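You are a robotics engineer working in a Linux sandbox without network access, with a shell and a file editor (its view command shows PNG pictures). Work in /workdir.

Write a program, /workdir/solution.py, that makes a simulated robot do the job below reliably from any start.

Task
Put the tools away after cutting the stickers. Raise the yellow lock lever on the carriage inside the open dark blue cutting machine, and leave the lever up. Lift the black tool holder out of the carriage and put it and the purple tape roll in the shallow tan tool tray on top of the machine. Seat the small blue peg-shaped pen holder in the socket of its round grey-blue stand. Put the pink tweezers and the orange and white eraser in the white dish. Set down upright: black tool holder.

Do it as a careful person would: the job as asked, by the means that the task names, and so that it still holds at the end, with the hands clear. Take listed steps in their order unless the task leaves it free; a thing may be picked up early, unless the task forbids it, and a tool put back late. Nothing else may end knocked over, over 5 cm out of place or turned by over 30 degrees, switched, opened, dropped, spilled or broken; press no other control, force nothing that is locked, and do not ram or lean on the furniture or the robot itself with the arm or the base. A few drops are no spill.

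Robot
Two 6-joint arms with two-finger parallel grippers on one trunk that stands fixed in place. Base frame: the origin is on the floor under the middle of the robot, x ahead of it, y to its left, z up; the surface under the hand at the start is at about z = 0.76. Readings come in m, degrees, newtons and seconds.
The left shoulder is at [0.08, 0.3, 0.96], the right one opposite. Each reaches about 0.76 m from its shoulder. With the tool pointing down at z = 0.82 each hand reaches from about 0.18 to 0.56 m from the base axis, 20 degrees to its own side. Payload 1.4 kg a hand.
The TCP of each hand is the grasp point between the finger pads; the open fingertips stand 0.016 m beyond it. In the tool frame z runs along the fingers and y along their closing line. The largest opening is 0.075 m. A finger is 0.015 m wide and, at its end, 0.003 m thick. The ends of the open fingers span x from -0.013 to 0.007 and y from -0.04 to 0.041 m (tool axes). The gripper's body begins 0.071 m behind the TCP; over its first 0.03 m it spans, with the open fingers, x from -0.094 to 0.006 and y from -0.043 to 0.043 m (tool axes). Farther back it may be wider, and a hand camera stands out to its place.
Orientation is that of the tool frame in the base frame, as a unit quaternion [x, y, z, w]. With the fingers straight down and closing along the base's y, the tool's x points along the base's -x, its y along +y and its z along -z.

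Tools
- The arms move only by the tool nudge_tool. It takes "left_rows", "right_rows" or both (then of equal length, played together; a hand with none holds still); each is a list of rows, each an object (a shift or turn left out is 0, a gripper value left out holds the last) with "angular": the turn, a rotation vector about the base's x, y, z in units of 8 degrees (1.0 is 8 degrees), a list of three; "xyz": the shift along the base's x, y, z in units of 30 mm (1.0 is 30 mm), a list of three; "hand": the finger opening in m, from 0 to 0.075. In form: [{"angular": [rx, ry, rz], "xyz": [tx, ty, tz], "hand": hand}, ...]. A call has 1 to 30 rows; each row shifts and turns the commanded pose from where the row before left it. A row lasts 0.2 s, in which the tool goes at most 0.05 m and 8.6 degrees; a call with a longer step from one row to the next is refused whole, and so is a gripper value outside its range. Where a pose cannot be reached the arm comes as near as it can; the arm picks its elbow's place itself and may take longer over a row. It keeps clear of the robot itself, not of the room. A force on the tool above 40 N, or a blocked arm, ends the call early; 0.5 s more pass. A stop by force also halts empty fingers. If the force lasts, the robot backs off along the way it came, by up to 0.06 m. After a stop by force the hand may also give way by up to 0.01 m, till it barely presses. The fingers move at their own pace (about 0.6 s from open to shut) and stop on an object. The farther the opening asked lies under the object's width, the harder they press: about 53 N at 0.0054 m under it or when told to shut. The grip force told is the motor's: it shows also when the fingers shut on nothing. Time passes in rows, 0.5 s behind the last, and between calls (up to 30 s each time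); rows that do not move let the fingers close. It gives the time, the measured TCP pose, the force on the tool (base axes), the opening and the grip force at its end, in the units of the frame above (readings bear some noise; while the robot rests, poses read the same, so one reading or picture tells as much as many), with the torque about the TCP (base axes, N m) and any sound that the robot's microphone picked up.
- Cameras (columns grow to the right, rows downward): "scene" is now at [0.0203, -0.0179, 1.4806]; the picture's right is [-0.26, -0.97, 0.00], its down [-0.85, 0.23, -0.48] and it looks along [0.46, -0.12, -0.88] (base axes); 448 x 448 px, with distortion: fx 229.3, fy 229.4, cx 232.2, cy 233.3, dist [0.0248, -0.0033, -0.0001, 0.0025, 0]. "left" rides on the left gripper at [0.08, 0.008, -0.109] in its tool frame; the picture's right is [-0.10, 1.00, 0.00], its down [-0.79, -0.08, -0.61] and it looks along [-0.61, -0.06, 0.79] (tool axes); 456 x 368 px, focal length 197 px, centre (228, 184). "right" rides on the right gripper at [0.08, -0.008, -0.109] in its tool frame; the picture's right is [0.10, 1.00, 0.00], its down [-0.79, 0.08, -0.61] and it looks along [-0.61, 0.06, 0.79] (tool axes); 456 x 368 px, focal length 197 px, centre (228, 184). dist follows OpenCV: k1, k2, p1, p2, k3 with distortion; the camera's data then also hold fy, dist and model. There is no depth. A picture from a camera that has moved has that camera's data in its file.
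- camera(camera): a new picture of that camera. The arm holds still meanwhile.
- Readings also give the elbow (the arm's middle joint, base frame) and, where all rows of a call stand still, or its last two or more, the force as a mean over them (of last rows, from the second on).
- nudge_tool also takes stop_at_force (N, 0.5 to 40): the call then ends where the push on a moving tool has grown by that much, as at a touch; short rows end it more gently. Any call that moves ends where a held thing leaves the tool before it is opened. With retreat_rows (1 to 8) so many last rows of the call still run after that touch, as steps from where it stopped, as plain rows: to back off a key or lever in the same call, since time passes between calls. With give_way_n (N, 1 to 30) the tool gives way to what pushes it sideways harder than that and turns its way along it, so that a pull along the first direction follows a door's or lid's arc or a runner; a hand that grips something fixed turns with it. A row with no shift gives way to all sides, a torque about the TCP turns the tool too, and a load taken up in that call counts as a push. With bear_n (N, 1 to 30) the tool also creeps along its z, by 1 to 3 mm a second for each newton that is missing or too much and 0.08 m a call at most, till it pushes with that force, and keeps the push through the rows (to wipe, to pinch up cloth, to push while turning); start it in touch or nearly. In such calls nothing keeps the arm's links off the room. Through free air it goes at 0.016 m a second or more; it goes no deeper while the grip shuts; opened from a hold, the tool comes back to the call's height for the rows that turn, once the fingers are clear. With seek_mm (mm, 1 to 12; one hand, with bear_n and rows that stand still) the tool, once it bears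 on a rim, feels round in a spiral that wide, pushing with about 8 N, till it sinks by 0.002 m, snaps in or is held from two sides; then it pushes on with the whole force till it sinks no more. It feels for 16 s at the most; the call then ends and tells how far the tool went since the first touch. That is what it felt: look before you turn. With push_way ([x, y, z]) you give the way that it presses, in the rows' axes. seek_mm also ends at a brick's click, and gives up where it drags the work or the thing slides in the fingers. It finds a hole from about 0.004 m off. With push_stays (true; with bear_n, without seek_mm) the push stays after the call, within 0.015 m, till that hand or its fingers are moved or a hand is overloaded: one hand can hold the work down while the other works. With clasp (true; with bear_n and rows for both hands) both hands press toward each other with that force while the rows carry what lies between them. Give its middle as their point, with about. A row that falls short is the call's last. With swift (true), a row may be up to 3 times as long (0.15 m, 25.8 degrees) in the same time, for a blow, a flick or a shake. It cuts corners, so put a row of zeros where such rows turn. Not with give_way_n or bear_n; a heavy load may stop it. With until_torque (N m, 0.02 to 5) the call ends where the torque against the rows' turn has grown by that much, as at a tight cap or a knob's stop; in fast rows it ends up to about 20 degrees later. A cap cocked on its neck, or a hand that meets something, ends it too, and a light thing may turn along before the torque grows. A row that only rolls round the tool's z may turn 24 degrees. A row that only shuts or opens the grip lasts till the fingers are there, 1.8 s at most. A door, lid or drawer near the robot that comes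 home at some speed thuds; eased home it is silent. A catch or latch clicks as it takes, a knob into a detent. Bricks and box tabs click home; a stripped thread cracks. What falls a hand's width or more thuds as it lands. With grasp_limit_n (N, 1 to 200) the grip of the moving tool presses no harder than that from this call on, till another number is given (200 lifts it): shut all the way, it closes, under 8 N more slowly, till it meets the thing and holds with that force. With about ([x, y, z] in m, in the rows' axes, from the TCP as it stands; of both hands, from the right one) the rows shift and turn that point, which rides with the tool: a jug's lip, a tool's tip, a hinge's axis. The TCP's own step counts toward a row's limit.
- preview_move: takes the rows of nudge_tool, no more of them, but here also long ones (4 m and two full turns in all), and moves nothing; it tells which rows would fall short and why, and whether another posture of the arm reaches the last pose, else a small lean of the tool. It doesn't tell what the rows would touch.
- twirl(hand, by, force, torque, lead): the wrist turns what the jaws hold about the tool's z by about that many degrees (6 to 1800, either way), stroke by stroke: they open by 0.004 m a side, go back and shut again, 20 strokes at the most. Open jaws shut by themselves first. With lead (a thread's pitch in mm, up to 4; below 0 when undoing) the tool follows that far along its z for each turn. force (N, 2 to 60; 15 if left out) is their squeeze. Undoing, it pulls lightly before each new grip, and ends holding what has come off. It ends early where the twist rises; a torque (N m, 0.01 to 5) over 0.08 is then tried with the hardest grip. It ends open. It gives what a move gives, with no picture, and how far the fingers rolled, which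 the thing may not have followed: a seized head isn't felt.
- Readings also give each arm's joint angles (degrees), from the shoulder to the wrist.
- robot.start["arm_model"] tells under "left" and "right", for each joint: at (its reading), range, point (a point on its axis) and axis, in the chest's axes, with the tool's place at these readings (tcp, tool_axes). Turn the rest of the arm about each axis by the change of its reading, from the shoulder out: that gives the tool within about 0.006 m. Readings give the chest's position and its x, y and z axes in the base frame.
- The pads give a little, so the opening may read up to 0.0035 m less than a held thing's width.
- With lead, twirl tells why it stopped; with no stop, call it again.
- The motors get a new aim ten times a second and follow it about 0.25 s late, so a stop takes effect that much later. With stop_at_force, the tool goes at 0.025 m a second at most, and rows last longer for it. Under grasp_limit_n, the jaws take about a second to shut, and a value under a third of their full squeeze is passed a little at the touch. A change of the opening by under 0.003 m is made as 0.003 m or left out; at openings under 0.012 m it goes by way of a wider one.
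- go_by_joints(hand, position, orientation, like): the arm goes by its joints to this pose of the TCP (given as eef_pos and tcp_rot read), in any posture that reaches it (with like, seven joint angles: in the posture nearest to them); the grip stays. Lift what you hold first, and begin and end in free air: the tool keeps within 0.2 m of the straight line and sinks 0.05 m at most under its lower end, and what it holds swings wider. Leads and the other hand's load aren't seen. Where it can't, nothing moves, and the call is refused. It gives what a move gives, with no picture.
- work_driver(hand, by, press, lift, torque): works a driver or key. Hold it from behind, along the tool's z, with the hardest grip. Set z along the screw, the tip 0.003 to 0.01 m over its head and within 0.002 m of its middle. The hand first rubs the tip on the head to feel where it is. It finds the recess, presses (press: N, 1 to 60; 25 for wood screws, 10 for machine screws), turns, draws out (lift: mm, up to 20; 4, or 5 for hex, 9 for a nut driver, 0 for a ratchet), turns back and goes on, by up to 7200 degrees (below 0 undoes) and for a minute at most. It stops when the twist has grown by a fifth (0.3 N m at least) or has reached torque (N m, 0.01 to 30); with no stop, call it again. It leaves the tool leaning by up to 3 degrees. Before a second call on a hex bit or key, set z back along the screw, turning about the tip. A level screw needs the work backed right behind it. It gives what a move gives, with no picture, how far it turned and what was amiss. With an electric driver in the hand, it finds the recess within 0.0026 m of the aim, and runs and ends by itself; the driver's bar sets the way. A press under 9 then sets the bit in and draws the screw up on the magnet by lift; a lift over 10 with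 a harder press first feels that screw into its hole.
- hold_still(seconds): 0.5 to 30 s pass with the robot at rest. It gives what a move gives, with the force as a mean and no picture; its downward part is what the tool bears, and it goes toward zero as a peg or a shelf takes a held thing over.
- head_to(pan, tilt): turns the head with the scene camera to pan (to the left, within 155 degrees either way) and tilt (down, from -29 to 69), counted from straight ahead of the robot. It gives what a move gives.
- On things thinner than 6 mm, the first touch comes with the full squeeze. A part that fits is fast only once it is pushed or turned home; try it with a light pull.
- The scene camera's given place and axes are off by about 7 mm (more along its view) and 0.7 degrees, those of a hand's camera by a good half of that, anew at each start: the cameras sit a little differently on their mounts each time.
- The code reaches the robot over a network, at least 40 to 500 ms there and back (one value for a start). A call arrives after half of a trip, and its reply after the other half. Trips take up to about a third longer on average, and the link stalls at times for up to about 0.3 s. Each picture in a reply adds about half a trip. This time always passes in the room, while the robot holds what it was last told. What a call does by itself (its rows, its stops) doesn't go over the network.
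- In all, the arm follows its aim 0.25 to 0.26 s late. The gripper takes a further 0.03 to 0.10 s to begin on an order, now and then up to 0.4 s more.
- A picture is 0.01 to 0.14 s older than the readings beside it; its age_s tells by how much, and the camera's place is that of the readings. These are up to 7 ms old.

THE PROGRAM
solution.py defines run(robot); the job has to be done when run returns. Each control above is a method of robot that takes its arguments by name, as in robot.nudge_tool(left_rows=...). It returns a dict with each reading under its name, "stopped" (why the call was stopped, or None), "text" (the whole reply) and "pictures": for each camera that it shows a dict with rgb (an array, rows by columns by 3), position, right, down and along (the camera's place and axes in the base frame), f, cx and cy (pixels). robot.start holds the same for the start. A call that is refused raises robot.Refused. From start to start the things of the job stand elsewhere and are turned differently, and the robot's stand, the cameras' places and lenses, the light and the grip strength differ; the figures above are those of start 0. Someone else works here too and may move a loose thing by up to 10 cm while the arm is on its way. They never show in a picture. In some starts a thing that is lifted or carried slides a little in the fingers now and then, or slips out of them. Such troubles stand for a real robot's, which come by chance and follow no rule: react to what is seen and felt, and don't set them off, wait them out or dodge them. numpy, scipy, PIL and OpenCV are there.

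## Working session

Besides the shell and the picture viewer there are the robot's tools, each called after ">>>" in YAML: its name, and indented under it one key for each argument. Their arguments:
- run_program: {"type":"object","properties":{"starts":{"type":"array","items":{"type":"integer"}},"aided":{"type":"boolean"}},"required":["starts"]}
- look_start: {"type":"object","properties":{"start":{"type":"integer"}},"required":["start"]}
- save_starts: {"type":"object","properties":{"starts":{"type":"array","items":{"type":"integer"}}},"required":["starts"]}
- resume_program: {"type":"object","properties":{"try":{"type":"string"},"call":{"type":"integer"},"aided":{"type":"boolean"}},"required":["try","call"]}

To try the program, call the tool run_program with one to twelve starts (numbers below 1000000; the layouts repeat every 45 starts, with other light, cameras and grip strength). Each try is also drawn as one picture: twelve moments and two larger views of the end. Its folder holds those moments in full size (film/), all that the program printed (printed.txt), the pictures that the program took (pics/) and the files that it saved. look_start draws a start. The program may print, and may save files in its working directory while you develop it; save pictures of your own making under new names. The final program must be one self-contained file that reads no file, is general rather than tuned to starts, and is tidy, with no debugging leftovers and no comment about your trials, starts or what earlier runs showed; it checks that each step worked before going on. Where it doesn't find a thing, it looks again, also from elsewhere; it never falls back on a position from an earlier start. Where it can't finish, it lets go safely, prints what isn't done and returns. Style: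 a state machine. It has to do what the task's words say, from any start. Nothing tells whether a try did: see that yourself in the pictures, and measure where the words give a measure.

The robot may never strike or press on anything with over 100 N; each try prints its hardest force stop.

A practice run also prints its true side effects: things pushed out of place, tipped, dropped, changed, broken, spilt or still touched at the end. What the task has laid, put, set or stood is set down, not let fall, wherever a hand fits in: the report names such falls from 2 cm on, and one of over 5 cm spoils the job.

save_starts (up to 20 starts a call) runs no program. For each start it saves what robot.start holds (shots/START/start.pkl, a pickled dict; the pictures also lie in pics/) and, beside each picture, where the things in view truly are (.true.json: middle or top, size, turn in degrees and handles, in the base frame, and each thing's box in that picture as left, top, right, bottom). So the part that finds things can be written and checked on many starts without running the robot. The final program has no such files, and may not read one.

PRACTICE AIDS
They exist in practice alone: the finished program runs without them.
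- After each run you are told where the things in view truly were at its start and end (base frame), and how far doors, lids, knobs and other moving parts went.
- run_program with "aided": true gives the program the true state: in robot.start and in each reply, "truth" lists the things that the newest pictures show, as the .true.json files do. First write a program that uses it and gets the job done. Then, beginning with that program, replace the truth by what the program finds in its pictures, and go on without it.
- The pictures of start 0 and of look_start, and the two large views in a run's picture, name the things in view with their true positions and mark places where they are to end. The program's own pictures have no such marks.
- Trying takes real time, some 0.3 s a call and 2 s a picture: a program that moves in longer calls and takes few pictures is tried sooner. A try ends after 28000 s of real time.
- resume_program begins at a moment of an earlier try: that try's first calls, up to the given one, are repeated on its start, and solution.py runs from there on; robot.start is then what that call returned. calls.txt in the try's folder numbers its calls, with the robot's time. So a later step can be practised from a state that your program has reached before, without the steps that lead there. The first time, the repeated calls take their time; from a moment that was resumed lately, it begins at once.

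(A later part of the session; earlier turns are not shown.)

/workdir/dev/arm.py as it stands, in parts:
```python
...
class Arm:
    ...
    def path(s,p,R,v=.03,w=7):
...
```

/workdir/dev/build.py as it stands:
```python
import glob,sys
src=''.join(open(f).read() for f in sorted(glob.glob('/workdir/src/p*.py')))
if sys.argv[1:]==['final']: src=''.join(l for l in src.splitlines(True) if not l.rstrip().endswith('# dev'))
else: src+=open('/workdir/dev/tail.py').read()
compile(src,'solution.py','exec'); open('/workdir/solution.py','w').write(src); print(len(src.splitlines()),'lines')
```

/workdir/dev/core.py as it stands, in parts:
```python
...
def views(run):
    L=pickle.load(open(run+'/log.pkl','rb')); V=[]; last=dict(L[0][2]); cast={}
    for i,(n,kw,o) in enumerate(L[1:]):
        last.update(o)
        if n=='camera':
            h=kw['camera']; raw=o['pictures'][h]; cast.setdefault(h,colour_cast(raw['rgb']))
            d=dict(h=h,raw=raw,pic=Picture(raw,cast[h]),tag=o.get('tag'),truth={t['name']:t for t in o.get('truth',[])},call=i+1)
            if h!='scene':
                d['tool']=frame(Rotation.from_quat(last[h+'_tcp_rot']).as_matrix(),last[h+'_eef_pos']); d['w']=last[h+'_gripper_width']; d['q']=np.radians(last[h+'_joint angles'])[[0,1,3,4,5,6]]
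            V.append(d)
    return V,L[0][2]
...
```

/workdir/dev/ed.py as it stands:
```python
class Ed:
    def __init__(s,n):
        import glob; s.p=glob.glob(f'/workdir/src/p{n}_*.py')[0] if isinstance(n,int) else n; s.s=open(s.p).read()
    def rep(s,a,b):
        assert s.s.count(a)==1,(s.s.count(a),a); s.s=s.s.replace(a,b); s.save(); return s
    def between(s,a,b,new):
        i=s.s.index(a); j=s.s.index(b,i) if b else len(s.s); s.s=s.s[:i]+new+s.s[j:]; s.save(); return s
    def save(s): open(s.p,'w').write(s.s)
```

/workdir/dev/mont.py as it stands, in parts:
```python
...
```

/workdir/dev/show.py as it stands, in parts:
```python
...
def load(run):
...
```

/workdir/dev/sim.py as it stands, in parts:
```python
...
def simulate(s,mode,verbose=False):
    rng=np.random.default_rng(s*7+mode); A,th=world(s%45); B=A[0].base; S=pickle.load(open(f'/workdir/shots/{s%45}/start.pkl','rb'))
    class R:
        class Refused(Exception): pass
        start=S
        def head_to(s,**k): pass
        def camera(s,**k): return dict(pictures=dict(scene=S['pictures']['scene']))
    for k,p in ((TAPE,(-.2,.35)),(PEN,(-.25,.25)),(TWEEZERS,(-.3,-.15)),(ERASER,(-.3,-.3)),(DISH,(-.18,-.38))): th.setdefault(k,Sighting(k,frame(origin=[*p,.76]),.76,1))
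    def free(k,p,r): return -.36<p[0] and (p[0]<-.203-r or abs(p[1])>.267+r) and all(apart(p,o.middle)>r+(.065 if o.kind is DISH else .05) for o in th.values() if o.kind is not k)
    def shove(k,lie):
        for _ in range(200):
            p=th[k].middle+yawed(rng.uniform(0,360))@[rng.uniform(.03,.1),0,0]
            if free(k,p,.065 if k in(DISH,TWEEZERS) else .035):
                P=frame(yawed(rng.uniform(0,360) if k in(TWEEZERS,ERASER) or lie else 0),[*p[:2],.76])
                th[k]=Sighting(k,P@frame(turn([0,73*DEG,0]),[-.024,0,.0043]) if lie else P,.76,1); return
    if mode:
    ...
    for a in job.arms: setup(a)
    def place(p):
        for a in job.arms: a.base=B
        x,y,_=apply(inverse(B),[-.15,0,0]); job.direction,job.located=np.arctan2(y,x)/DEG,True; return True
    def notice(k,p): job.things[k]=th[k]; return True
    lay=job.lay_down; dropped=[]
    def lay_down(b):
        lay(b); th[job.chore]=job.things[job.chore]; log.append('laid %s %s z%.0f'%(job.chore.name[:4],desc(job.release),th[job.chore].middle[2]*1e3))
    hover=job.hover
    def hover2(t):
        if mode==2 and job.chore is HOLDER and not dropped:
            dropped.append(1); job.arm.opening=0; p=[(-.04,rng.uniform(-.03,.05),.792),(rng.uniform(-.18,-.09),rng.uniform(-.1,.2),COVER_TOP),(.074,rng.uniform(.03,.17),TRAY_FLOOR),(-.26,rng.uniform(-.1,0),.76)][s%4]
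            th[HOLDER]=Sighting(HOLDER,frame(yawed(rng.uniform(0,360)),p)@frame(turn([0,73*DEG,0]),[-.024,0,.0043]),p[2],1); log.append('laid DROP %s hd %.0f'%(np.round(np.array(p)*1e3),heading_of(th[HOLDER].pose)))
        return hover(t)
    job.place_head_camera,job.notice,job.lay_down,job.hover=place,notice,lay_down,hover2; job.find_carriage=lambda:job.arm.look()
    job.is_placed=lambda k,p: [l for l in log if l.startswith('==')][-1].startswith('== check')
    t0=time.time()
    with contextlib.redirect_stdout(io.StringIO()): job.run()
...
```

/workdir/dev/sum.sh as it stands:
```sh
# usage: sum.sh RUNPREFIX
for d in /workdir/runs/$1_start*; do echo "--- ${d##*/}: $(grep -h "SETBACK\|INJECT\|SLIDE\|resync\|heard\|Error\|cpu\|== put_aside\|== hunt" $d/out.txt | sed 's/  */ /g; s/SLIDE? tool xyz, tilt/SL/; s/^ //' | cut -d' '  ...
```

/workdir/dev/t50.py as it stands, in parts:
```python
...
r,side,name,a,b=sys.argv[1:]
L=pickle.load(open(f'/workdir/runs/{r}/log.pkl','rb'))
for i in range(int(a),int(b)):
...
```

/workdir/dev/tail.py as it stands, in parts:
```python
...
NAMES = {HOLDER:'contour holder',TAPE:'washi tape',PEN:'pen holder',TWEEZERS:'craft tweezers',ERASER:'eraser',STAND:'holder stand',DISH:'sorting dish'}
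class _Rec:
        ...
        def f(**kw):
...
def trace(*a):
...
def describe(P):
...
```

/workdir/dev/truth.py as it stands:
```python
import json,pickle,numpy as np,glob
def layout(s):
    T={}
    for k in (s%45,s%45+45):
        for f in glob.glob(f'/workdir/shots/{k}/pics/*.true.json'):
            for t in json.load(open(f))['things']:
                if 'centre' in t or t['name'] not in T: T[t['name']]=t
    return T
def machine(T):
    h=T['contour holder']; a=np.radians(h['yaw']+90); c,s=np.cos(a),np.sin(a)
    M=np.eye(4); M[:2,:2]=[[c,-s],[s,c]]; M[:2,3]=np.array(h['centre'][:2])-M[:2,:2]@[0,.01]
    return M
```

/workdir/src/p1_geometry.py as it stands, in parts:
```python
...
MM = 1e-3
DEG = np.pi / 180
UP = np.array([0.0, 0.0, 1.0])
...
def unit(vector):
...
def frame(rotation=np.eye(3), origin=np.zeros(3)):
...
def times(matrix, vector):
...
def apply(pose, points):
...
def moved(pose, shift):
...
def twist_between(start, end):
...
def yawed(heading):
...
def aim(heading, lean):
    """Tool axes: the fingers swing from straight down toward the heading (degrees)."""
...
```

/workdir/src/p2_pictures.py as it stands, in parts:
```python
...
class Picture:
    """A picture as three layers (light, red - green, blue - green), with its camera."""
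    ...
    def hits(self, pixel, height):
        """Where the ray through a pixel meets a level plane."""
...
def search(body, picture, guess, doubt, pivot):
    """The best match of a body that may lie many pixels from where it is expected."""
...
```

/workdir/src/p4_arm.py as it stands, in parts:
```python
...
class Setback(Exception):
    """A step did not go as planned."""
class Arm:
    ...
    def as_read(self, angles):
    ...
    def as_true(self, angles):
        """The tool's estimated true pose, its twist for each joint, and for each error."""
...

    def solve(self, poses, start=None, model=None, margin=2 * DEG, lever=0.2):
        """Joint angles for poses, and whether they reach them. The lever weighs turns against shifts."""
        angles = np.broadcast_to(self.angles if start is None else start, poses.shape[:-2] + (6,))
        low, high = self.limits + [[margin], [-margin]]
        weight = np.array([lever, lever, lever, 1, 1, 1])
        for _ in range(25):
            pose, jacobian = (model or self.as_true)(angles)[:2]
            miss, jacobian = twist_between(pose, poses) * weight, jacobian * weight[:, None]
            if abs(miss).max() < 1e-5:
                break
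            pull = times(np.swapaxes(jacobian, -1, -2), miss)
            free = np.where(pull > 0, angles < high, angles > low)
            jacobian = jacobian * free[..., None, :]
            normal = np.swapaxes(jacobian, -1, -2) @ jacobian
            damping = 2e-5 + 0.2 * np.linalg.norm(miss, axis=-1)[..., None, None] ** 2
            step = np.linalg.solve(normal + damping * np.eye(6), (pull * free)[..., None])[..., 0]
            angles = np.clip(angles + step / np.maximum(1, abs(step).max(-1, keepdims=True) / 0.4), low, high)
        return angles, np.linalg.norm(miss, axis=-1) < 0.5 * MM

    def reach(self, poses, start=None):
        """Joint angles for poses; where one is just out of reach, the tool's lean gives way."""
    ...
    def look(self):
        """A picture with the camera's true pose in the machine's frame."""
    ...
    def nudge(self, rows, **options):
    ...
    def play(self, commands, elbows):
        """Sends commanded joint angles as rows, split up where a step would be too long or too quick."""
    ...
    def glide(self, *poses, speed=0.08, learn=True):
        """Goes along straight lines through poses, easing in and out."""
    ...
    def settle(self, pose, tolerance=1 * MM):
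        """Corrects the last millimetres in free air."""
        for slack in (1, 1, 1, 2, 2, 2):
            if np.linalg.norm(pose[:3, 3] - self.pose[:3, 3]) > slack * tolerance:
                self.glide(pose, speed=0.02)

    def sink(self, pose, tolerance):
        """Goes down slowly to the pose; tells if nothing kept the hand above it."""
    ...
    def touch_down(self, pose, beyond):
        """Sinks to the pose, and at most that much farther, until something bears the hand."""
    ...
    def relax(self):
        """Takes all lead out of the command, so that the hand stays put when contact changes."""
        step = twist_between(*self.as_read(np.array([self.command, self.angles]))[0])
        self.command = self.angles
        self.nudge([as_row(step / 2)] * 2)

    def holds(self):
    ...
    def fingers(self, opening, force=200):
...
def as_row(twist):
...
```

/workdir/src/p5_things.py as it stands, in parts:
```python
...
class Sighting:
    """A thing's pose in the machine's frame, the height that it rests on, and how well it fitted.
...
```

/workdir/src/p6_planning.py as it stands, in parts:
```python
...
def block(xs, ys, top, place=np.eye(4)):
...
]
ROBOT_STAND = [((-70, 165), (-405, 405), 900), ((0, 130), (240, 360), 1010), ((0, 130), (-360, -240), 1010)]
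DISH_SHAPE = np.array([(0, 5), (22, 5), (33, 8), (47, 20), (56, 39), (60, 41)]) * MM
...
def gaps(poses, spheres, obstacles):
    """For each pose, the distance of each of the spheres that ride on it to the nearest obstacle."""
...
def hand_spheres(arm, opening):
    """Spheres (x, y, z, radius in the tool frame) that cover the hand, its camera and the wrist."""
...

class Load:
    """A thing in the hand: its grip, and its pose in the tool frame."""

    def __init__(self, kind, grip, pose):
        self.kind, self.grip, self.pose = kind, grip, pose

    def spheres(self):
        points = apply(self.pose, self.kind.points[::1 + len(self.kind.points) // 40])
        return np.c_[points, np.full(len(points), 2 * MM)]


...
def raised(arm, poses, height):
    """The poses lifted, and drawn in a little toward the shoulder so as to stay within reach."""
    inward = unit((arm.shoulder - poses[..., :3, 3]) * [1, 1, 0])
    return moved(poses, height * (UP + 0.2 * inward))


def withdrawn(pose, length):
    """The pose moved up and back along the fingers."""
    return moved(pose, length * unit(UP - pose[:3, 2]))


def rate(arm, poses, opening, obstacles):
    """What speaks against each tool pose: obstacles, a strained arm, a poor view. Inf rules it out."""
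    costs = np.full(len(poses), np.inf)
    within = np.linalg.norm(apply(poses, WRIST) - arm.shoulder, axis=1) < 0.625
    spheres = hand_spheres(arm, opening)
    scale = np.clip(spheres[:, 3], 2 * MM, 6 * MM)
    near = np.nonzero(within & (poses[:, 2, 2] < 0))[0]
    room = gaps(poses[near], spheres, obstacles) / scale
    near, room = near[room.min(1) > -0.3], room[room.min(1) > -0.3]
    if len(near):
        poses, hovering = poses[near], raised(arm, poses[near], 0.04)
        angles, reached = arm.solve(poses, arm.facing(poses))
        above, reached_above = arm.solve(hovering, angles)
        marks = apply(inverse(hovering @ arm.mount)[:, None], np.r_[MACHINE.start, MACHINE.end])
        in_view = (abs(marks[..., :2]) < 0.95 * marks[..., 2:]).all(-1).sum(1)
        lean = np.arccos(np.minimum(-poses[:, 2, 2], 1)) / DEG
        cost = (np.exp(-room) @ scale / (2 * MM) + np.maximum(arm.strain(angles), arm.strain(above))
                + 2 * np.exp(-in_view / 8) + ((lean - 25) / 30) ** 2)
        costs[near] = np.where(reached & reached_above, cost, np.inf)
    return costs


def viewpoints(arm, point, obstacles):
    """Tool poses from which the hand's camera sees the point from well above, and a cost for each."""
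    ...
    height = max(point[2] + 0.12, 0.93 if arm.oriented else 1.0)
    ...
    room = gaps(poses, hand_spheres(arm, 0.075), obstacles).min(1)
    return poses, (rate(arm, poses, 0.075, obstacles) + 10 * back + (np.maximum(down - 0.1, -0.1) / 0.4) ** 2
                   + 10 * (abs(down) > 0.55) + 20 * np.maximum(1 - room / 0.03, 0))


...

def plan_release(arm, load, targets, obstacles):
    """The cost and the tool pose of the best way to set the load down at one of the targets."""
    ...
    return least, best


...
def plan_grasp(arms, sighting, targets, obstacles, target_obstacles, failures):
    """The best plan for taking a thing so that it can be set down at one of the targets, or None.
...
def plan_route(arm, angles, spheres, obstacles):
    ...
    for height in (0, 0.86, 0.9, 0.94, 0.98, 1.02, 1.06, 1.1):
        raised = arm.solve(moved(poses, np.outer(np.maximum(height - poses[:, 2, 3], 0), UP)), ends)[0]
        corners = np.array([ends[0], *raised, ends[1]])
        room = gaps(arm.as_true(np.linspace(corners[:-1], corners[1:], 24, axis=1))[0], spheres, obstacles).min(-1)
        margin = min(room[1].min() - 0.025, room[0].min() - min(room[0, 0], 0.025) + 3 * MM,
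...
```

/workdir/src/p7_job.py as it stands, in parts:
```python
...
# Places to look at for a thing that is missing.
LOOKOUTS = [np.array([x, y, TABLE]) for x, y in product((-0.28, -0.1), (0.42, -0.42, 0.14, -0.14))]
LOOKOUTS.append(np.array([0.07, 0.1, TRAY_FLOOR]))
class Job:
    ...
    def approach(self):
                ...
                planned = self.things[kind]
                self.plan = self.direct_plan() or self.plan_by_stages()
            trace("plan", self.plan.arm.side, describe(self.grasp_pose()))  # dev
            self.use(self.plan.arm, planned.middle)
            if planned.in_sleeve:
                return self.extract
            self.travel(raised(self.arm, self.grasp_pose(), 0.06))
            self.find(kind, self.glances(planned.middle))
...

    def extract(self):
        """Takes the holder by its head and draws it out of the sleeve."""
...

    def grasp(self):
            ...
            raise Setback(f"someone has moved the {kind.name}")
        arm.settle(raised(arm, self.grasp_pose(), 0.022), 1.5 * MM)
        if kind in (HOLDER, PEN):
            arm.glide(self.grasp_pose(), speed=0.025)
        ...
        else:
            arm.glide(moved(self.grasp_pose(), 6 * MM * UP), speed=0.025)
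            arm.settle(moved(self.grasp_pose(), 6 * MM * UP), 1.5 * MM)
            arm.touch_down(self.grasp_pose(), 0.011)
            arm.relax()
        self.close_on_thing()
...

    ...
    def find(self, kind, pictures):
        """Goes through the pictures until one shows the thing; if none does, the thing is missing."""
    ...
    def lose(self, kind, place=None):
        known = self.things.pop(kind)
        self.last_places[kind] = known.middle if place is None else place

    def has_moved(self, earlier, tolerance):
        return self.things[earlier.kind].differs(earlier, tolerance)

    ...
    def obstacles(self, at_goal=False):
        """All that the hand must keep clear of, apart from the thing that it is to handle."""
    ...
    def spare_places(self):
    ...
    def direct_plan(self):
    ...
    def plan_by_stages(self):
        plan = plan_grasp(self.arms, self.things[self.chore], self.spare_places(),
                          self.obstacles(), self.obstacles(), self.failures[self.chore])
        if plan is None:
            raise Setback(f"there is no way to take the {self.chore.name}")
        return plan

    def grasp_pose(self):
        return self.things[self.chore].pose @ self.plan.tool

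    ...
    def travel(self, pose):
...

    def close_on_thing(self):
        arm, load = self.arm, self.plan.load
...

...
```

```bash
cd /workdir && python - <<'EOF'
import pickle
O=pickle.load(open('runs/026_start34/prev.pkl','rb'))
for k in (12,16): print(str(O[k])[:900])
EOF
```

```text
(-0.03, 0.778, 0, -10, {'stopped': None, 'text': "right hand would fall short: row 24, 25, 26, 27, 28, 29, 30 (row 24: the arm would meet the robot's body; short by 0.006 m and 0.0 degrees; no clear posture reaches the last pose from here)", 'right hand would fall short': "row 24, 25, 26, 27, 28, 29, 30 (row 24: the arm would meet the robot's body; short by 0.006 m and 0.0 degrees; no clear posture reaches the last pose from here)", 'truth': [{'name': 'washi tape', 'centre': [0.397, 0.551, 0.767], 'size': [0.046, 0.045, 0.015], 'yaw': 11.0, 'tilt': 0, 'foot_top_z': [0.76, 0.775]}, {'name': 'plotter tool tray', 'top': [0.603, 0.25, 0.886], 'size': [0.21, 0.068], 'yaw': -90.0}, {'name': 'contour holder', 'centre': [0.529, 0.16, 0.829], 'size': [0.027, 0.027, 0.05], 'yaw': -90.0, 'tilt': 0, 'foot_top_z': [0.804, 0.854]}, {'name': 'pen holder', 'centre': [0.308, 0.48, 0.785], 'size': [0.027,
(-0.03, 0.778, 45, -25, {'stopped': None, 'text': "right hand would fall short: row 22, 23, 24, 25, 26, 27, 28, 29, 30 (row 22: the arm would meet the robot's body; short by 0.005 m and 0.0 degrees; no clear posture reaches the last pose from here)", 'right hand would fall short': "row 22, 23, 24, 25, 26, 27, 28, 29, 30 (row 22: the arm would meet the robot's body; short by 0.005 m and 0.0 degrees; no clear posture reaches the last pose from here)", 'truth': [{'name': 'washi tape', 'centre': [0.397, 0.551, 0.767], 'size': [0.046, 0.045, 0.015], 'yaw': 11.0, 'tilt': 0, 'foot_top_z': [0.76, 0.775]},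 {'name': 'plotter tool tray', 'top': [0.603, 0.25, 0.886], 'size': [0.21, 0.068], 'yaw': -90.0}, {'name': 'contour holder', 'centre': [0.529, 0.16, 0.829], 'size': [0.027, 0.027, 0.05], 'yaw': -90.0, 'tilt': 0, 'foot_top_z': [0.804, 0.854]}, {'name': 'pen holder', 'centre': [0.308, 0.48, 0.785]
```

```bash
cd /workdir && python dev/build.py >/dev/null; python - <<'EOF'
import pickle,re,sys,types
sys.path.insert(0,'dev')
from core import *
O=pickle.load(open('runs/026_start34/prev.pkl','rb'))
a=Arm(types.SimpleNamespace(start=pickle.load(open('shots/34/start.pkl','rb'))),'right')
sp=hand_spheres(a,.027); line=''
for y,z,h,l,r in O:
    t=r.get('right hand would fall short','') if isinstance(r,dict) else r
    m=re.search(r'\(row (\d+): (.*?); short by ([\d.]+)',t)
    if m and 'body' in m[2] and int(m[1])>1:
        x=.3-.006*(int(m[1])-1)+float(m[3]); P=frame(aim(h,l),[x,y,z]); g=gaps(P,sp,[block(*e) for e in ROBOT_STAND]); c=apply(P,sp[g.argmin(),:3])
        line+=' %3.0f(%3.0f #%2d z%3.0f)'%(x*1e3,g.min()*1e3,g.argmin(),c[2]*1e3)
    else: line+=' %18s'%((m[1]+m[2][-12:]) if m else '-')
    if l==20: print(y,z,'%4d'%h,line); line=''
print(len(sp))
EOF
```

```text
-0.03 0.778  -90       1he shoulder)      1he shoulder)      1he shoulder)      1he shoulder)      1he shoulder)
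-0.03 0.778  -45  176( -7 # 6 z778) 179( -6 # 2 z767) 188(-15 #40 z903) 199(-22 #40 z882) 272(  2 #40 z855)
-0.03 0.778    0  159( -7 # 6 z778) 164( -7 # 6 z776) 168(-15 #40 z903) 177(-22 #40 z882) 301(  3 #40 z855)
-0.03 0.778   45       1he shoulder) 179( -6 # 3 z767) 190(-15 #40 z903) 200(-22 #40 z882) 260(  1 #40 z855)
-0.03 0.778   90       1he shoulder) 207( -5 #28 z821) 207( -5 #28 z848) 207( -5 #28 z870) 203( -9 #28 z885)
-0.03 0.778  135  285(-31 #37 z914) 275( -4 #28 z821) 264( -5 #28 z848) 253( -1 #28 z870) 237(  2 #28 z885)
-0.2 0.778  -90  207( -5 #26 z792) 207( -5 #26 z821) 207( -5 #26 z848) 207( -5 #26 z870)      5he shoulder)
-0.2 0.778  -45  176( -7 # 6 z778) 179( -6 # 2 z767) 189(-15 #40 z903) 199(-22 #40 z882) 271(  1 #40 z855)
-0.2 0.778    0  159( -7 # 6 z778) 164( -7 # 6 z776) 168(-15 #40 z903) 193(-22 #40 z882) 301(  3 #40 z855)
-0.2 0.778   45  176( -7 # 7 z778) 179( -6 # 3 z767) 189(-15 #40 z903) 200(-22 #40 z882) 261(  2 #40 z855)
-0.2 0.778   90  207( -5 #28 z792) 207( -5 #28 z821) 207( -5 #28 z848) 207( -5 #28 z870) 203( -9 #28 z885)
-0.2 0.778  135  285(-31 #37 z914) 275( -4 #28 z821) 264( -5 #28 z848) 253( -1 #28 z870) 237(  2 #28 z885)
-0.03 0.84  -90       1he shoulder)      1he shoulder)      1he shoulder)      1he shoulder)      1he shoulder)
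-0.03 0.84  -45  187(  0 # 2 z832) 185(  0 # 2 z829) 183( -3 #18 z884) 186( -8 #18 z885) 191(-11 #18 z882)
-0.03 0.84    0       1he shoulder) 177( -0 # 2 z829) 173( -1 # 2 z827) 173( -6 #24 z903) 177(-12 #18 z882)
-0.03 0.84   45       1he shoulder)      1he shoulder) 183( -3 #19 z884) 186( -8 #19 z885) 191(-11 #19 z882)
-0.03 0.84   90       1he shoulder) 203( -9 #31 z898) 192(-10 #23 z897) 188(-11 #19 z885) 189(-11 #25 z900)
-0.03 0.84  135  278( -7 #28 z854) 269(-10 #28 z883) 215(-15 #21 z891) 202(-13 #17 z889) 195(-10 #17 z899)
41
```

```bash
cd /workdir && python - <<'EOF'
import pickle,re,sys,types,glob
sys.path.insert(0,'dev')
from core import *
for d in sorted(glob.glob('runs/01[5-8]_*')+glob.glob('runs/02[0145]_*')):
    try: L=pickle.load(open(d+'/log.pkl','rb'))
    except Exception: continue
    st='';out=[]
    for l in open(d+'/out.txt'):
        if ' == ' in l: st=' '.join(l.split()[3:5])
        if 'SLIDE' in l and st.split()[0] in('carry','grasp','extract') and 'w 0.0' not in l: out.append(l.split()[0]+' '+st+re.sub(' +',' ',l.split('tilt')[1].split('w')[0]))
    if out: print(d[5:],'|'.join(out)[:260])
for s in range(45):
    n=set()
    for f in glob.glob(f'shots/{s}/pics/*true.json'):
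        import json; d=json.load(open(f)); d=d if isinstance(d,list) else d.get('things',d); n|={t['name'] for t in d}
    m=set(NAMES.values())-n
    if m: print(s,m,end='; ')
EOF
python dev/t50.py 021_start2 right eraser 193 199 | cut -c1-170
```

```text
015_start12 106 extract black [-0.5 3.5 4.7 1.4] |314 carry tape [ 1.6 -2.6 -7.7 -1. ] |397 grasp tweezers [-2.4 -0.2 4.9 -0.7] |400 carry tweezers [-2.7 -2. 5.7 -0. ] 
015_start2 46 carry black [-0.2 -2.9 0. -0.3] |150 carry pen [-5.8 3. 0.3 0.7] |153 carry pen [-0.3 -3.5 -1.7 0.6] |190 grasp tweezers [-2.8 -0.8 8.9 0.7] |191 carry tweezers [-4.6 4.9 8.8 -0.4] |333 grasp eraser [15.4 3. -2.1 -0.8] 
015_start25 99 grasp tape [11.4 -4.9 0.5 -0.5] |100 carry tape [11.9 -3.5 -7.9 0.3] |172 grasp pen [-3. -1.7 3.5 7.2] |214 grasp tweezers [16.7 2.2 -9.1 0.5] |215 carry tweezers [12.5 -0.1 -9. 1.3] 
015_start4 187 grasp eraser [ 5.8 0.1 -2.3 7.5] |188 carry eraser [ 4.2 -2.4 -2.7 -8.8] 
017_start1 194 grasp eraser [ 5.8 0.5 -2.8 -0.2] 
017_start11 154 grasp tweezers [15.7 0.4 -4.7 -0.3] 
017_start12 169 grasp black [-0.2 -0.7 -1.7 6.3] |211 grasp tape [-2.2 -4.6 4.8 -0.8] |212 carry tape [ 4.4 1.9 -5.9 -1.4] |213 carry tape [-2.3 1.3 -2. -0.8] |294 grasp pen [-5.2 -0.9 -2.2 -0.5] 
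017_start5 168 grasp tweezers [ 2.7 1.5 5.2 -0.3] 
017_start6 154 grasp tweezers [ 4.9 -0.6 3.4 0.8] |155 carry tweezers [ 1.3 4.3 -0.2 0.2] 
017_start9 164 carry tweezers [-5.1 2.2 0.8 -0.9] |196 carry eraser [-3.6 1.4 -1.8 0.3] 
018_start14 190 grasp eraser [ 8.4 -0.7 -3.3 -0.4] 
018_start19 184 grasp eraser [ 8.9 -1. -4.4 -0.3] 
018_start20 198 grasp eraser [ 7.5 0.6 -4.7 0.3] 
020_start12 211 carry tape [-0. 3.1 -3.5 -0.3] 
020_start2 199 grasp eraser [1.7 1.5 7. 1.5] |239 carry eraser [ 3.2 1. -7.8 -0.8] |241 carry eraser [ 1.1 3.1 -0.1 -0.3] |358 carry eraser [ 1.6 0.7 -8.5 0.6] |360 carry eraser [ 1.6 4.2 0.1 -0.5] 
020_start22 201 grasp eraser [ 6. 0.6 -4.1 -0.6] 
020_start25 97 grasp tape [ 1.4 -4.9 7.6 -0.5] |98 carry tape [-1.1 -1.6 -0.4 0.7] 
020_start26 175 carry tweezers [ 4.9 -3.1 -4.6 -2. ] 
021_start12 152 carry tape [-11. 3. -11.2 1.1] |153 carry tape [ 2.2 2. -5. -1.1] 
021_start27 188 grasp eraser [ 6.1 3.1 -2.5 0.2] 
024_start12 148 carry tape [ 2. 0.8 -6.3 -0.5] |149 carry tape [ 5.4 4.6 -16.8 -0.4] |150 carry tape [ 0.8 2.6 -3.8 -0.7] 
024_start24 195 grasp eraser [ 7.6 1.6 -4.6 -0.3] 
024_start28 184 grasp eraser [-2.4 2.4 -0.7 7.8] |185 carry eraser [-1.9 3.3 -0.8 -8.7] 
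024_start30 159 carry tweezers [-4.3 -0.4 1.4 -0.9] |190 grasp eraser [ 6.8 2.9 -2.2 -0.3] 
025_start32 218 grasp pen [-7.6 -0.7 5.8 -2.5] |300 grasp tweezers [ 3.5 1.5 -2. 176.5] |301 carry tweezers [ 1.6 1.5 -3.1 149.2] 
025_start33 95 carry black [ -2. -3. -0.9 149.1] |172 carry tape [156. -37.2 79. 140.3] 
025_start35 83 carry tape [ 6.1 1.4 -11. -0.4] |84 carry tape [ 3.3 2.5 -2.8 -0.1] 
025_start37 317 grasp tweezers [ 0.6 -1. 5.2 7.7] 
2 {'eraser'}; 6 {'craft tweezers'}; 9 {'craft tweezers'}; 26 {'craft tweezers'}; 34 {'craft tweezers'}; 43 {'craft tweezers'}; 193 nudge 391.6 2[0 0 0][0 0 0] [ 718.  -446.7  791.4] [79.1, 33.5, 21.3] [6.0, -1.9, -0.2]  [0.727, -0.441, 0.766] 
194 nudge 394.1 9[-8.  -1.8 52.7][-0.2 -0.4 -0.3] [ 707.8 -445.8  828.1] [72.3, 38.1, 24.7] [16.5, -4.7, -2.6]  [0.717, -0.438, 0.801] 
195 nudge 398.2 16[ 75.1 119.7  17.4][  6.8  -9.9 -21.1] [ 784.1 -329.5  866.7] [72.5, 40.0, 0.8] [5.6, 0.0, 0.4]  [0.797, -0.331, 0.84] 
196 camer None   None None  [0.797, -0.331, 0.84] 
197 nudge 402.3 8[ 10.1   2.9 -37.7][-0.4  0.6  0.2] [ 793.1 -327.3  818.2] [83.7, 27.5, 3.2] [-2.8, 0.0, 0.0]  [0.82, -0.331, 0.781] 
198 nudge 404.7 9[-17.4  -3.9  37.9][-0.2 -1.   0.1] [ 773.5 -329.   840.2] [71.5, 46.8, -3.3] [10.0, -0.9, -2.3]  [0.82, -0.331, 0.781] 
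```

```bash
cd /workdir && python - <<'EOF'
import pickle,re,sys,types,glob
sys.path.insert(0,'dev')
from core import *
L=pickle.load(open('runs/025_start34/log.pkl','rb'))
h=[t for t in L[198][2]['truth']+L[0][2]['truth']+L[192][2]['truth'] if t['name']=='contour holder'][0]
Minv=frame(origin=[.529,.15,0])
def edge(p,col,r0,r1):
    l=p.layers[r0:r1,col-3:col+4].mean(1); return r0+.5+abs(np.diff(l[:,1])*3+0*np.diff(l[:,0])).argmax()
p=Picture(L[198][2]['pictures']['scene'],1); e=edge(p,180,340,370); print('scene',e,[p.hits(np.array([180,e]),z)[0].round(3) for z in(.82,.84,.86,.88)])
for c,side,px in ((216,'right',(228,292)),(213,'left',(285,250)),(192,'left',(350,260))):
    o=L[c][2]; side=list(o['pictures'])[0]; p=Picture(o['pictures'][side],1); p.pose=Minv@o['est']['pose']@o['est']['mount']
    if c==216: px=(228,edge(p,228,270,310))
    else: l=p.layers[px[1]-2:px[1]+3,px[0]-25:px[0]+25].mean(0); px=(px[0]-24.5+abs(np.diff(l[:,1])).argmax(),px[1])
    print(c,px,[p.hits(np.array(px,float),z)[0].round(3) for z in(.82,.84,.86,.88)])
O=pickle.load(open('runs/026_start34/prev.pkl','rb'))
a=Arm(types.SimpleNamespace(start=L[0][2]),'right'); sp=hand_spheres(a,.027); P=[]
for y,z,h,l,r in O:
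    m=re.search(r'\(row (\d+): (.*?); short by ([\d.]+)',r.get('right hand would fall short',''))
    if m and 'body' in m[2] and int(m[1])>1: P.append(frame(aim(h,l),[.3-.006*(int(m[1])-1)+float(m[3]),y,z]))
for f in (160,165,168):
  for t in (855,865,875): g=gaps(np.array(P),sp,[block((-70,f),(-405,405),t)]).min(1)*1e3; print(f,t,np.percentile(g,[0,10,50,90,100]).round())
EOF
```

```text
scene 355.5 [np.float64(0.178), np.float64(0.174), np.float64(0.17), np.float64(0.166)]
216 (228, np.float64(281.5)) [np.float64(2.663), np.float64(2.373), np.float64(2.083), np.float64(1.794)]
213 (np.float64(262.5), 250) [np.float64(0.458), np.float64(0.431), np.float64(0.404), np.float64(0.376)]
192 (np.float64(368.5), 260) [np.float64(1.64), np.float64(1.479), np.float64(1.318), np.float64(1.157)]
160 855 [-7. -3.  4.  9. 21.]
160 865 [-7. -5.  0.  7. 15.]
160 875 [-11.  -7.   0.   7.   9.]
165 855 [-7. -7. -1.  5. 17.]
165 865 [-9. -7. -3.  2. 11.]
165 875 [-12. -10.  -5.   2.   5.]
168 855 [-10.  -8.  -3.   3.  14.]
168 865 [-12.  -8.  -6.  -1.   9.]
168 875 [-15. -11.  -7.  -1.   2.]
```

```bash
cd /workdir && python - <<'EOF'
import sys; sys.path.insert(0,'dev')
from ed import Ed
e=Ed(4)
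e.rep('''    def solve(self, poses, start=None, model=None, margin=2 * DEG, lever=0.2):''','''    def solve(self, poses, start=None, model=None, margin=2 * DEG, lever=0.2, elbow=0):''')
e.rep('''        low, high = self.limits + [[margin], [-margin]]
''','''        low, high = self.limits + [[margin], [-margin]]
        low[2] = max(low[2], elbow)
''')
e.rep('''        step = twist_between(*self.as_read(np.array([self.command, self.angles]))[0])
        self.command = self.angles
        self.nudge([as_row(step / 2)] * 2)
''','''        self.play(np.linspace(self.command, self.angles, 3), np.full(3, self.angles[2]))
''')
e=Ed(5)
e.rep('''ROBOT_STAND = [((-70, 165), (-405, 405), 900), ((0, 130), (240, 360), 1010), ((0, 130), (-360, -240), 1010)]''',
'''# The robot's base plate and the arms' feet, in the robot's frame.
ROBOT_STAND = [((-70, 166), (-405, 405), 875), ((0, 130), (240, 360), 1010), ((0, 130), (-360, -240), 1010)]''')
e=Ed(6)
e.rep('''    """The poses lifted, and drawn in a little toward the shoulder so as to stay within reach."""
    inward = unit((arm.shoulder - poses[..., :3, 3]) * [1, 1, 0])
    return moved(poses, height * (UP + 0.2 * inward))''','''    """The poses lifted; far ones are drawn in a little toward the shoulder so as to stay within reach."""
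    inward = (arm.shoulder - poses[..., :3, 3]) * [1, 1, 0]
    slant = np.clip(2 * np.linalg.norm(inward, axis=-1, keepdims=True) - 0.8, 0, 0.2)
    return moved(poses, height * (UP + slant * unit(inward)))''')
e.rep('''        lean = np.arccos(np.minimum(-poses[:, 2, 2], 1)) / DEG
''','''        lean = np.arccos(np.minimum(-poses[:, 2, 2], 1)) / DEG
        allowed = gaps(arm.as_read(angles)[0], spheres, [block(*ROBOT_STAND[0])]).min(1) > 0
''')
e.rep('np.where(reached & reached_above, cost, np.inf)','np.where(reached & reached_above & allowed, cost, np.inf)')
e.rep('''    return poses, (rate(arm, poses, 0.075, obstacles) + 10 * back + (np.maximum(down - 0.1, -0.1) / 0.4) ** 2
                   + 10 * (abs(down) > 0.55) + 20 * np.maximum(1 - room / 0.03, 0))''','''    sight = frame(origin=np.linspace(point, (poses @ arm.mount)[:, :3, 3], 10)[1:7])
    hidden = (gaps(sight, np.zeros((1, 4)), obstacles) < 0).sum((0, 2))
    return poses, (rate(arm, poses, 0.075, obstacles) + 10 * back + (np.maximum(down - 0.1, -0.1) / 0.4) ** 2
                   + 10 * (abs(down) > 0.55) + 20 * np.maximum(1 - room / 0.03, 0) + 3 * hidden)''')
e.rep('''def plan_release(''','''def plan_drag(arms, sighting, obstacles):
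    """The arm, its tool pose with the shut fingertips on a flat thing, and the shift that gives it most room."""
    shifts = 0.05 * yawed(np.arange(0, 360, 15))[:, :, 0]
    way = moved(sighting.pose, np.multiply.outer(np.linspace(0, 1, 5), shifts))
    body = np.linspace(sighting.kind.points, sighting.kind.points * [0, 1, 1], 4).reshape(-1, 3)
    room = gaps(way, np.c_[body, np.zeros(len(body))], [row for row in obstacles if row[-1] > TABLE + MM]).min(-1)
    free = (room >= np.minimum(room[0] - MM, 5 * MM)).all(0) & (way[-1, :, 0, 3] > TABLE_EDGE + 0.04)
    shift = shifts[np.argmax(room[-1] + free)]
    spot, heading, lean = np.array(list(product(DRAG_SPOTS[sighting.kind], range(0, 360, 15), range(-45, 50, 10)))).T
    rotations = aim(heading, lean)
    tops = apply(sighting.pose, np.c_[spot * MM, 0 * spot, 0 * spot + body[:, 2].max()])
    poses = frame(rotations, tops - times(rotations, np.c_[7 * np.sign(lean), 0 * lean, 0 * lean + 16] * MM))
    costs = [rate(arm, poses, 0, obstacles) + rate(arm, moved(poses, shift), 0, obstacles) + abs(spot) / 15
             for arm in arms]
    if np.min(costs) == np.inf or not free.any():
        raise Setback(f"there is no way to get at the {sighting.kind.name}")
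    side, number = np.unravel_index(np.argmin(costs), np.shape(costs))
    return arms[side], poses[number], shift


def plan_release(''')
e.rep('''

class Load:''','''DRAG_SPOTS = {TWEEZERS: (0, -20, 20, -45, 40), ERASER: (0, -20, 20)}


class Load:''')
e.rep('''        raised = arm.solve(moved(poses, np.outer(np.maximum(height - poses[:, 2, 3], 0), UP)), ends)[0]
        corners = np.array([ends[0], *raised, ends[1]])''','''        lifted = moved(poses, np.outer(np.maximum(height - poses[:, 2, 3], 0), UP))
        corners = np.array([ends[0], *(arm.solve(pose, end, elbow=min(end[2], 40 * DEG))[0]
                                       for pose, end in zip(lifted, ends)), ends[1]])''')
e=Ed(7)
e.rep('''product((-0.28, -0.1), (0.42, -0.42, 0.14, -0.14))]''','''product((-0.36, -0.15), (-0.14, -0.42, 0.14, 0.42))]''')
e.rep('''                self.plan = self.direct_plan() or self.plan_by_stages()
''','''                self.plan = self.direct_plan() or self.plan_by_stages()
            if kind in DRAG_SPOTS and planned.floor == TABLE and (not self.plan or len(self.failures[kind]) % 3 == 2):
                return self.drag
            if self.plan is None:
                raise Setback(f"there is no way to take the {kind.name}")
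''')
e.rep('''        plan = plan_grasp(self.arms, self.things[self.chore], self.spare_places(),
                          self.obstacles(), self.obstacles(), self.failures[self.chore])
        if plan is None:
            raise Setback(f"there is no way to take the {self.chore.name}")
        return plan
''','''        return plan_grasp(self.arms, self.things[self.chore], self.spare_places(),
                          self.obstacles(), self.obstacles(), self.failures[self.chore])
''')
e.rep('''    def extract(self):''','''    def drag(self):
        """Draws a flat thing that can't be gripped where it lies into the open, with the fingertips on its top."""
        kind, planned = self.chore, self.things[self.chore]
        arm, start, shift = plan_drag(self.arms, planned, self.obstacles())
        trace("drag", arm.side, describe(start), shift * 1e3)  # dev
        self.use(arm, planned.middle)
        self.travel(raised(arm, start, 0.08))
        arm.fingers(0.04)
        self.find(kind, [arm.look()])
        if self.has_moved(planned, 0.015):
            return self.approach
        start = moved(start, self.things[kind].middle - planned.middle)
        arm.fingers(0, 20)
        arm.glide(moved(start, 6 * MM * UP), speed=0.03)
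        arm.settle(moved(start, 6 * MM * UP), 1.5 * MM)
        arm.touch_down(start, 0.011)
        pressing = moved(arm.pose, -5 * MM * UP)
        arm.glide(pressing, moved(pressing, shift), speed=0.02, learn=False)
        arm.glide(raised(arm, arm.pose, 0.05), speed=0.04, learn=False)
        self.things[kind] = Sighting(kind, moved(planned.pose, shift), TABLE, 0.5)
        self.failures[kind].clear()
        self.tries[kind] += 1
        return self.survey

    def extract(self):''')
e.rep('''        arm.settle(raised(arm, self.grasp_pose(), 0.022), 1.5 * MM)
''','''        if not arm.settle(raised(arm, self.grasp_pose(), 0.022), 1.5 * MM):
            self.failures[kind].append(self.grasp_pose())
            raise Setback(f"the hand does not get down to the {kind.name}")
''')
e.rep('''        known = self.things.pop(kind)
        self.last_places[kind] = known.middle if place is None else place
''','''        known = self.things.pop(kind, None)
        if known or place is not None:
            self.last_places[kind] = known.middle if place is None else place
''')
e=Ed(4)
e.rep('''        """Corrects the last millimetres in free air."""''','''        """Corrects the last millimetres in free air; tells if the hand has at least come close."""''')
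e.rep('''                self.glide(pose, speed=0.02)
''','''                self.glide(pose, speed=0.02)
        return np.linalg.norm(pose[:3, 3] - self.pose[:3, 3]) < 8 * MM
''')
EOF
sed -n '/def obstacles/,/def nearest/p' src/p7*; grep -n "def world" -A14 dev/t12.py
```

```text
    def obstacles(self, at_goal=False):
        """All that the hand must keep clear of, apart from the thing that it is to handle."""
        left_out = [self.chore] + [TWEEZERS] * (at_goal and self.chore is ERASER and TWEEZERS in self.done)
        return (FURNITURE + [block(*extent, self.arms[0].base) for extent in ROBOT_STAND]
                + [row for kind, thing in self.things.items() if kind not in left_out for row in prisms(thing)])

    def nearest_arm(self, place):
4:def world(s):
5-    T=layout(s); B=inverse(machine(T)); S=pickle.load(open(f'/workdir/shots/{s}/start.pkl','rb')); r=types.SimpleNamespace(start=S); A=[Arm(r,h) for h in('left','right')]
6-    for a in A: a.base=B
7-    th={}
8-    for n,k in K.items():
9-        t=T.get(n,{})
10-        if k is STAND: th[k]=Sighting(k,frame(origin=[-.239,.1,.76]),.76,1); continue
11-        if 'centre' not in t: continue
12-        P=B@frame(yawed(t['yaw']),[*t['centre'][:2],.804 if k is HOLDER else .76])
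13-        if t['tilt']>45: P=P@frame(yawed(60))@frame(turn([0,73*DEG,0]),[-.024,0,.0043])
14-        th[k]=Sighting(k,P,.804 if k is HOLDER else .76,1)
15-    return A,th
16-def desc(P): 
17-    z=P[:3,2]; h=np.degrees(np.arctan2(-P[0,1],P[1,1])); l=np.degrees(np.arctan2(z[:2]@[np.cos(h*DEG),np.sin(h*DEG)],-z[2])); return '%d/%d'%(h,l)+('/r%d'%np.degrees(np.arcsin(P[2,1])) if abs(P[2,1])>.05 else '')
18-if __name__=='__main__':Traceback (most recent call last):
  File "<stdin>", line 15, in <module>
  File "/workdir/dev/ed.py", line 5, in rep
    assert s.s.count(a)==1,(s.s.count(a),a); s.s=s.s.replace(a,b); s.save(); return s
           ^^^^^^^^^^^^^^^
AssertionError: (0, 'ROBOT_STAND = [((-70, 165), (-405, 405), 900), ((0, 130), (240, 360), 1010), ((0, 130), (-360, -240), 1010)]')
```

```bash
cd /workdir && d=$(ls -dt /tmp/bash_jobs.$UID/* | sed -n 2p); ls $d; grep -l "def plan_drag" /tmp/bash_jobs.$UID/*/* 2>/dev/null | head; grep -c ROBOT_STAND src/p5* src/p6*
```

```text
dev
pics
runs
shots
solution.py
src
src_bak1
src_bak2
src_bak3
src_bak4
src_bak5
src_bak6
start0
view
src/p5_things.py:0
src/p6_planning.py:1
```

```bash
cd /workdir && python - <<'EOF'
import sys; sys.path.insert(0,'dev')
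from ed import Ed
e=Ed(6)
e.rep('''ROBOT_STAND = [((-70, 165), (-405, 405), 900),''','''# The robot's base plate and the arms' feet, in the robot's frame.
ROBOT_STAND = [((-70, 166), (-405, 405), 875),''')
e.between('''    """The poses lifted, and drawn in''','''

def withdrawn''','''    """The poses lifted; far ones are drawn in a little toward the shoulder so as to stay within reach."""
    inward = (arm.shoulder - poses[..., :3, 3]) * [1, 1, 0]
    slant = np.clip(2 * np.linalg.norm(inward, axis=-1, keepdims=True) - 0.8, 0, 0.2)
    return moved(poses, height * (UP + slant * unit(inward)))
''')
e.rep('''1)) / DEG
        cost =''','''1)) / DEG
        allowed = gaps(arm.as_read(angles)[0], spheres, [block(*ROBOT_STAND[0])]).min(1) > 0
        cost =''')
e.rep('reached & reached_above, cost','reached & reached_above & allowed, cost')
e.rep('''    return poses, (rate(arm, poses, 0.075''','''    sight = frame(origin=np.linspace(point, (poses @ arm.mount)[:, :3, 3], 10)[1:7])
    hidden = (gaps(sight, np.zeros((1, 4)), obstacles) < 0).sum((0, 2))
    return poses, (rate(arm, poses, 0.075''').rep('room / 0.03, 0))','room / 0.03, 0) + 3 * hidden)')
e.rep('''def plan_release(''','''def plan_drag(arms, sighting, obstacles):
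    """The arm, its tool pose with the shut fingertips on a flat thing, and the shift that gives it most room."""
    shifts = 0.05 * yawed(np.arange(0, 360, 15))[:, :, 0]
    way = moved(sighting.pose, np.multiply.outer(np.linspace(0, 1, 5), shifts))
    body = np.linspace(sighting.kind.points, sighting.kind.points * [0, 1, 1], 4).reshape(-1, 3)
    room = gaps(way, np.c_[body, np.zeros(len(body))], [row for row in obstacles if row[-1] > TABLE + MM]).min(-1)
    free = (room >= np.minimum(room[0] - MM, 5 * MM)).all(0) & (way[-1, :, 0, 3] > TABLE_EDGE + 0.04)
    shift = shifts[np.argmax(room[-1] + free)]
    spot, heading, lean = np.array(list(product(DRAG_SPOTS[sighting.kind], range(0, 360, 15), range(-45, 50, 10)))).T
    tops = apply(sighting.pose, np.outer(spot, [MM, 0, 0]) + body[:, 2].max() * UP)
    corners = np.outer(np.sign(lean), [7 * MM, 0, 0]) + [0, 0, 0.016]
    poses = frame(aim(heading, lean), tops) @ frame(origin=-corners)
    costs = [rate(arm, poses, 0, obstacles) + rate(arm, moved(poses, shift), 0, obstacles) + abs(spot) / 15
             for arm in arms]
    if np.min(costs) == np.inf or not free.any():
        raise Setback(f"there is no way to get at the {sighting.kind.name}")
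    side, number = np.unravel_index(np.argmin(costs), np.shape(costs))
    return arms[side], poses[number], shift


def plan_release(''')
e.rep('''

class Load:''','''DRAG_SPOTS = {TWEEZERS: (0, -20, 20, -45, 40), ERASER: (0, -20, 20)}


class Load:''')
e.between('''        raised = arm.solve(moved(poses''','''        room = gaps(arm.as_true(np.lin''','''        lifted = moved(poses, np.outer(np.maximum(height - poses[:, 2, 3], 0), UP))
        corners = np.array([ends[0], *(arm.solve(pose, end, elbow=min(end[2], 40 * DEG))[0]
                                       for pose, end in zip(lifted, ends)), ends[1]])
''')
e=Ed(7)
e.rep('product((-0.28, -0.1), (0.42, -0.42, 0.14, -0.14))','product((-0.36, -0.15), (-0.14, -0.42, 0.14, 0.42))')
e.rep('''or self.plan_by_stages()
''','''or self.plan_by_stages()
            if kind in DRAG_SPOTS and planned.floor == TABLE and (not self.plan or len(self.failures[kind]) == 2):
                return self.drag
            if self.plan is None:
                raise Setback(f"there is no way to take the {kind.name}")
''')
e.between('''        plan = plan_grasp(self.arms, self.things[self.chore], self.spare''','''
    def grasp_pose''','''        return plan_grasp(self.arms, self.things[self.chore], self.spare_places(),
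                          self.obstacles(), self.obstacles(), self.failures[self.chore])
''')
e.rep('''    def extract(self):''','''    def drag(self):
        """Draws a flat thing that can't be gripped where it lies into the open, with the fingertips on its top."""
        kind, planned = self.chore, self.things[self.chore]
        self.failures[kind].clear()
        self.tries[kind] += 1
        arm, start, shift = plan_drag(self.arms, planned, self.obstacles())
        trace("drag", arm.side, describe(start), shift * 1e3)  # dev
        self.use(arm, planned.middle)
        self.travel(raised(arm, start, 0.06))
        arm.fingers(0.04)
        self.notice(kind, arm.look())
        if self.has_moved(planned, 0.015):
            return self.approach
        start = moved(start, self.things[kind].middle - planned.middle)
        arm.fingers(0, 20)
        self.sink_onto(start)
        pressing = moved(arm.pose, -5 * MM * UP)
        arm.glide(pressing, moved(pressing, shift), speed=0.02, learn=False)
        arm.glide(raised(arm, arm.pose, 0.05), speed=0.04, learn=False)
        self.things[kind] = Sighting(kind, moved(planned.pose, shift), TABLE, 0.5)
        return self.survey

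    def extract(self):''')
e.between('''            arm.glide(moved(self.grasp_pose(), 6 * MM''','''            arm.relax()''','''            self.sink_onto(self.grasp_pose())
''')
e.rep('''    def close_on_thing(self):''','''    def sink_onto(self, pose):
        """Sinks until the fingertips touch, which should be at about this pose."""
        self.arm.glide(moved(pose, 6 * MM * UP), speed=0.025)
        self.arm.settle(moved(pose, 6 * MM * UP), 1.5 * MM)
        self.arm.touch_down(pose, 0.011)

    def close_on_thing(self):''')
e.rep('''        arm.settle(raised(arm, self.grasp_pose(), 0.022), 1.5 * MM)
''','''        if not arm.settle(raised(arm, self.grasp_pose(), 0.022), 1.5 * MM):
            self.failures[kind].append(self.grasp_pose())
            raise Setback(f"the hand does not get down to the {kind.name}")
''')
e.between('''        known = self.things.pop(kind)''','''
    def has_moved''','''        known = self.things.pop(kind, None)
        if known or place is not None:
            self.last_places[kind] = known.middle if place is None else place
''')
e=Ed(4)
e.rep('in free air."""','in free air; tells if the hand has at least come close."""')
e.rep('''                self.glide(pose, speed=0.02)
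''','''                self.glide(pose, speed=0.02)
        return np.linalg.norm(pose[:3, 3] - self.pose[:3, 3]) < 8 * MM
''')
e=Ed('/workdir/dev/sim.py')
e.rep("    for k,p in ((TAPE","    if s%45==34: th[TWEEZERS]=Sighting(TWEEZERS,frame(yawed(84),[-.351,-.179,.76]),.76,1)\n    for k,p in ((TAPE")
e.rep("    hover=job.hover\n","    hover=job.hover; drag=job.drag\n    def drag2():\n        n=drag(); th[job.chore]=job.things[job.chore]; log.append('laid '+log[[i for i,l in enumerate(log) if l.startswith('drag')][-1]]); return n\n    job.drag=drag2\n")
EOF
python dev/build.py; export OMP_NUM_THREADS=1; V=1 python dev/sim.py 0 34 9 21 12 2 26; python dev/sim.py 1 $(seq 0 44) | grep -v "OK [0-9]*s  *aside . stretch 0"
```

```text
2030 lines
Still running in the background as job /tmp/bash_jobs.1000/1d4ba0df457d (pid 8141).Traceback (most recent call last):
  File "/workdir/dev/sim.py", line 67, in <module>
    for s in sys.argv[2:]: simulate(int(s.rstrip('v')),int(sys.argv[1]),s.endswith('v'))
                           ~~~~~~~~^^^^^^^^^^^^^^^^^^^^^^^^^^^^^^^^^^^^^^^^^^^^^^^^^^^^^
  File "/workdir/dev/sim.py", line 61, in simulate
    with contextlib.redirect_stdout(io.StringIO()): job.run()
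                                                    ~~~~~~~^^
  File "/workdir/src/p7_job.py", line 41, in run
    state = state()
  File "/workdir/dev/sim.py", line 51, in drag2
    n=drag(); th[job.chore]=job.things[job.chore]; log.append('laid '+log[[i for i,l in enumerate(log) if l.startswith('drag')][-1]]); return n
  File "/workdir/src/p7_job.py", line 190, in drag
    arm.fingers(0, 20)
    ~~~~~~~~~~~^^^^^^^
  File "/workdir/dev/sim.py", line 39, in fingers
    arm.opening=job.plan.load.grip.width if o==0 and job.chore is not LEVER else o
                ^^^^^^^^^^^^^
AttributeError: 'NoneType' object has no attribute 'load'
```

```bash
cd /workdir && kill -- -$(cat /tmp/bash_jobs.1000/1d4ba0df457d/pid); cat /tmp/bash_jobs.1000/1d4ba0df457d/stdout | tail -8 | cut -c1-250; sed -i 's/if o==0 and job.chore is not LEVER else o/if o==0 and job.chore is not LEVER and job.plan else o/' dev/sim.py; export OMP_NUM_THREADS=1; V=1 timeout 500 python dev/sim.py 0 34 9 21 12 2 26
```

```text
2030 lines
2 FAIL 69s    aside 8 stretch 0
26 FAIL 19s  {'there is no way to get at the eraser': 4}  aside 0 stretch 0
34 OK 15s l -15/61 l -0/50 blac -50/50 z911 l -29/32 tape 0/31 z894 l -29/23 pen  -50/23 z789 drag left 30/-25 [43.3 25.   0. ] r 84/17 twee 50/34 z796 r -31/-16 eras 50/-4 z785  {'drag2 tweezers': -7} aside 0 stretch 0
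9 OK 13s l -15/61 l -0/52 blac -40/52 z911 l -29/38 tape -40/46 z897 l -46/17 pen  -19/17 z789 r -0/-10 twee 70/7 z796 r 3/23 eras 70/23/r-10 z777   aside 0 stretch 0
21 OK 12s l -15/61 l -0/52 blac -40/52 z911 l -47/35 tape -40/43 z897 l -75/20 pen  -19/19 z789 r -13/-7 twee 70/10 z796 r 49/23 eras 70/23/r-10 z777   aside 0 stretch 0
12 OK 10s l -20/64 l -10/68 blac -10/68 z911 l -26/47 tape -19/79 z905 l -22/26 pen  -19/26 z789 r 103/29 twee 29/12 z795 r -47/23 eras 29/23/r11 z777   aside 0 stretch 0
2 OK 21s r -20/64 l -30/62 blac -69/62 z911 l -118/41 tape -50/49 z897 l -114/36 pen  160/-37 z789 r -75/44 twee -40/68 z820 r -9/57/r-12 eras -42/67/r-11 z805   aside 0 stretch 0
26 OK 41s l -15/61 l -0/50 blac -69/50 z911 l -111/29 tape -50/37 z897 r 42/26 pen  -10/26 z789 r -0/47 twee -19/64 z812 r -28/50 eras -40/61 z806   aside 0 stretch 0bash: kill: (-8141) - No such process
```

```bash
cd /workdir && echo '{"none":{}}' > dev/faults.json && python dev/build.py
```

```text
2030 lines
```

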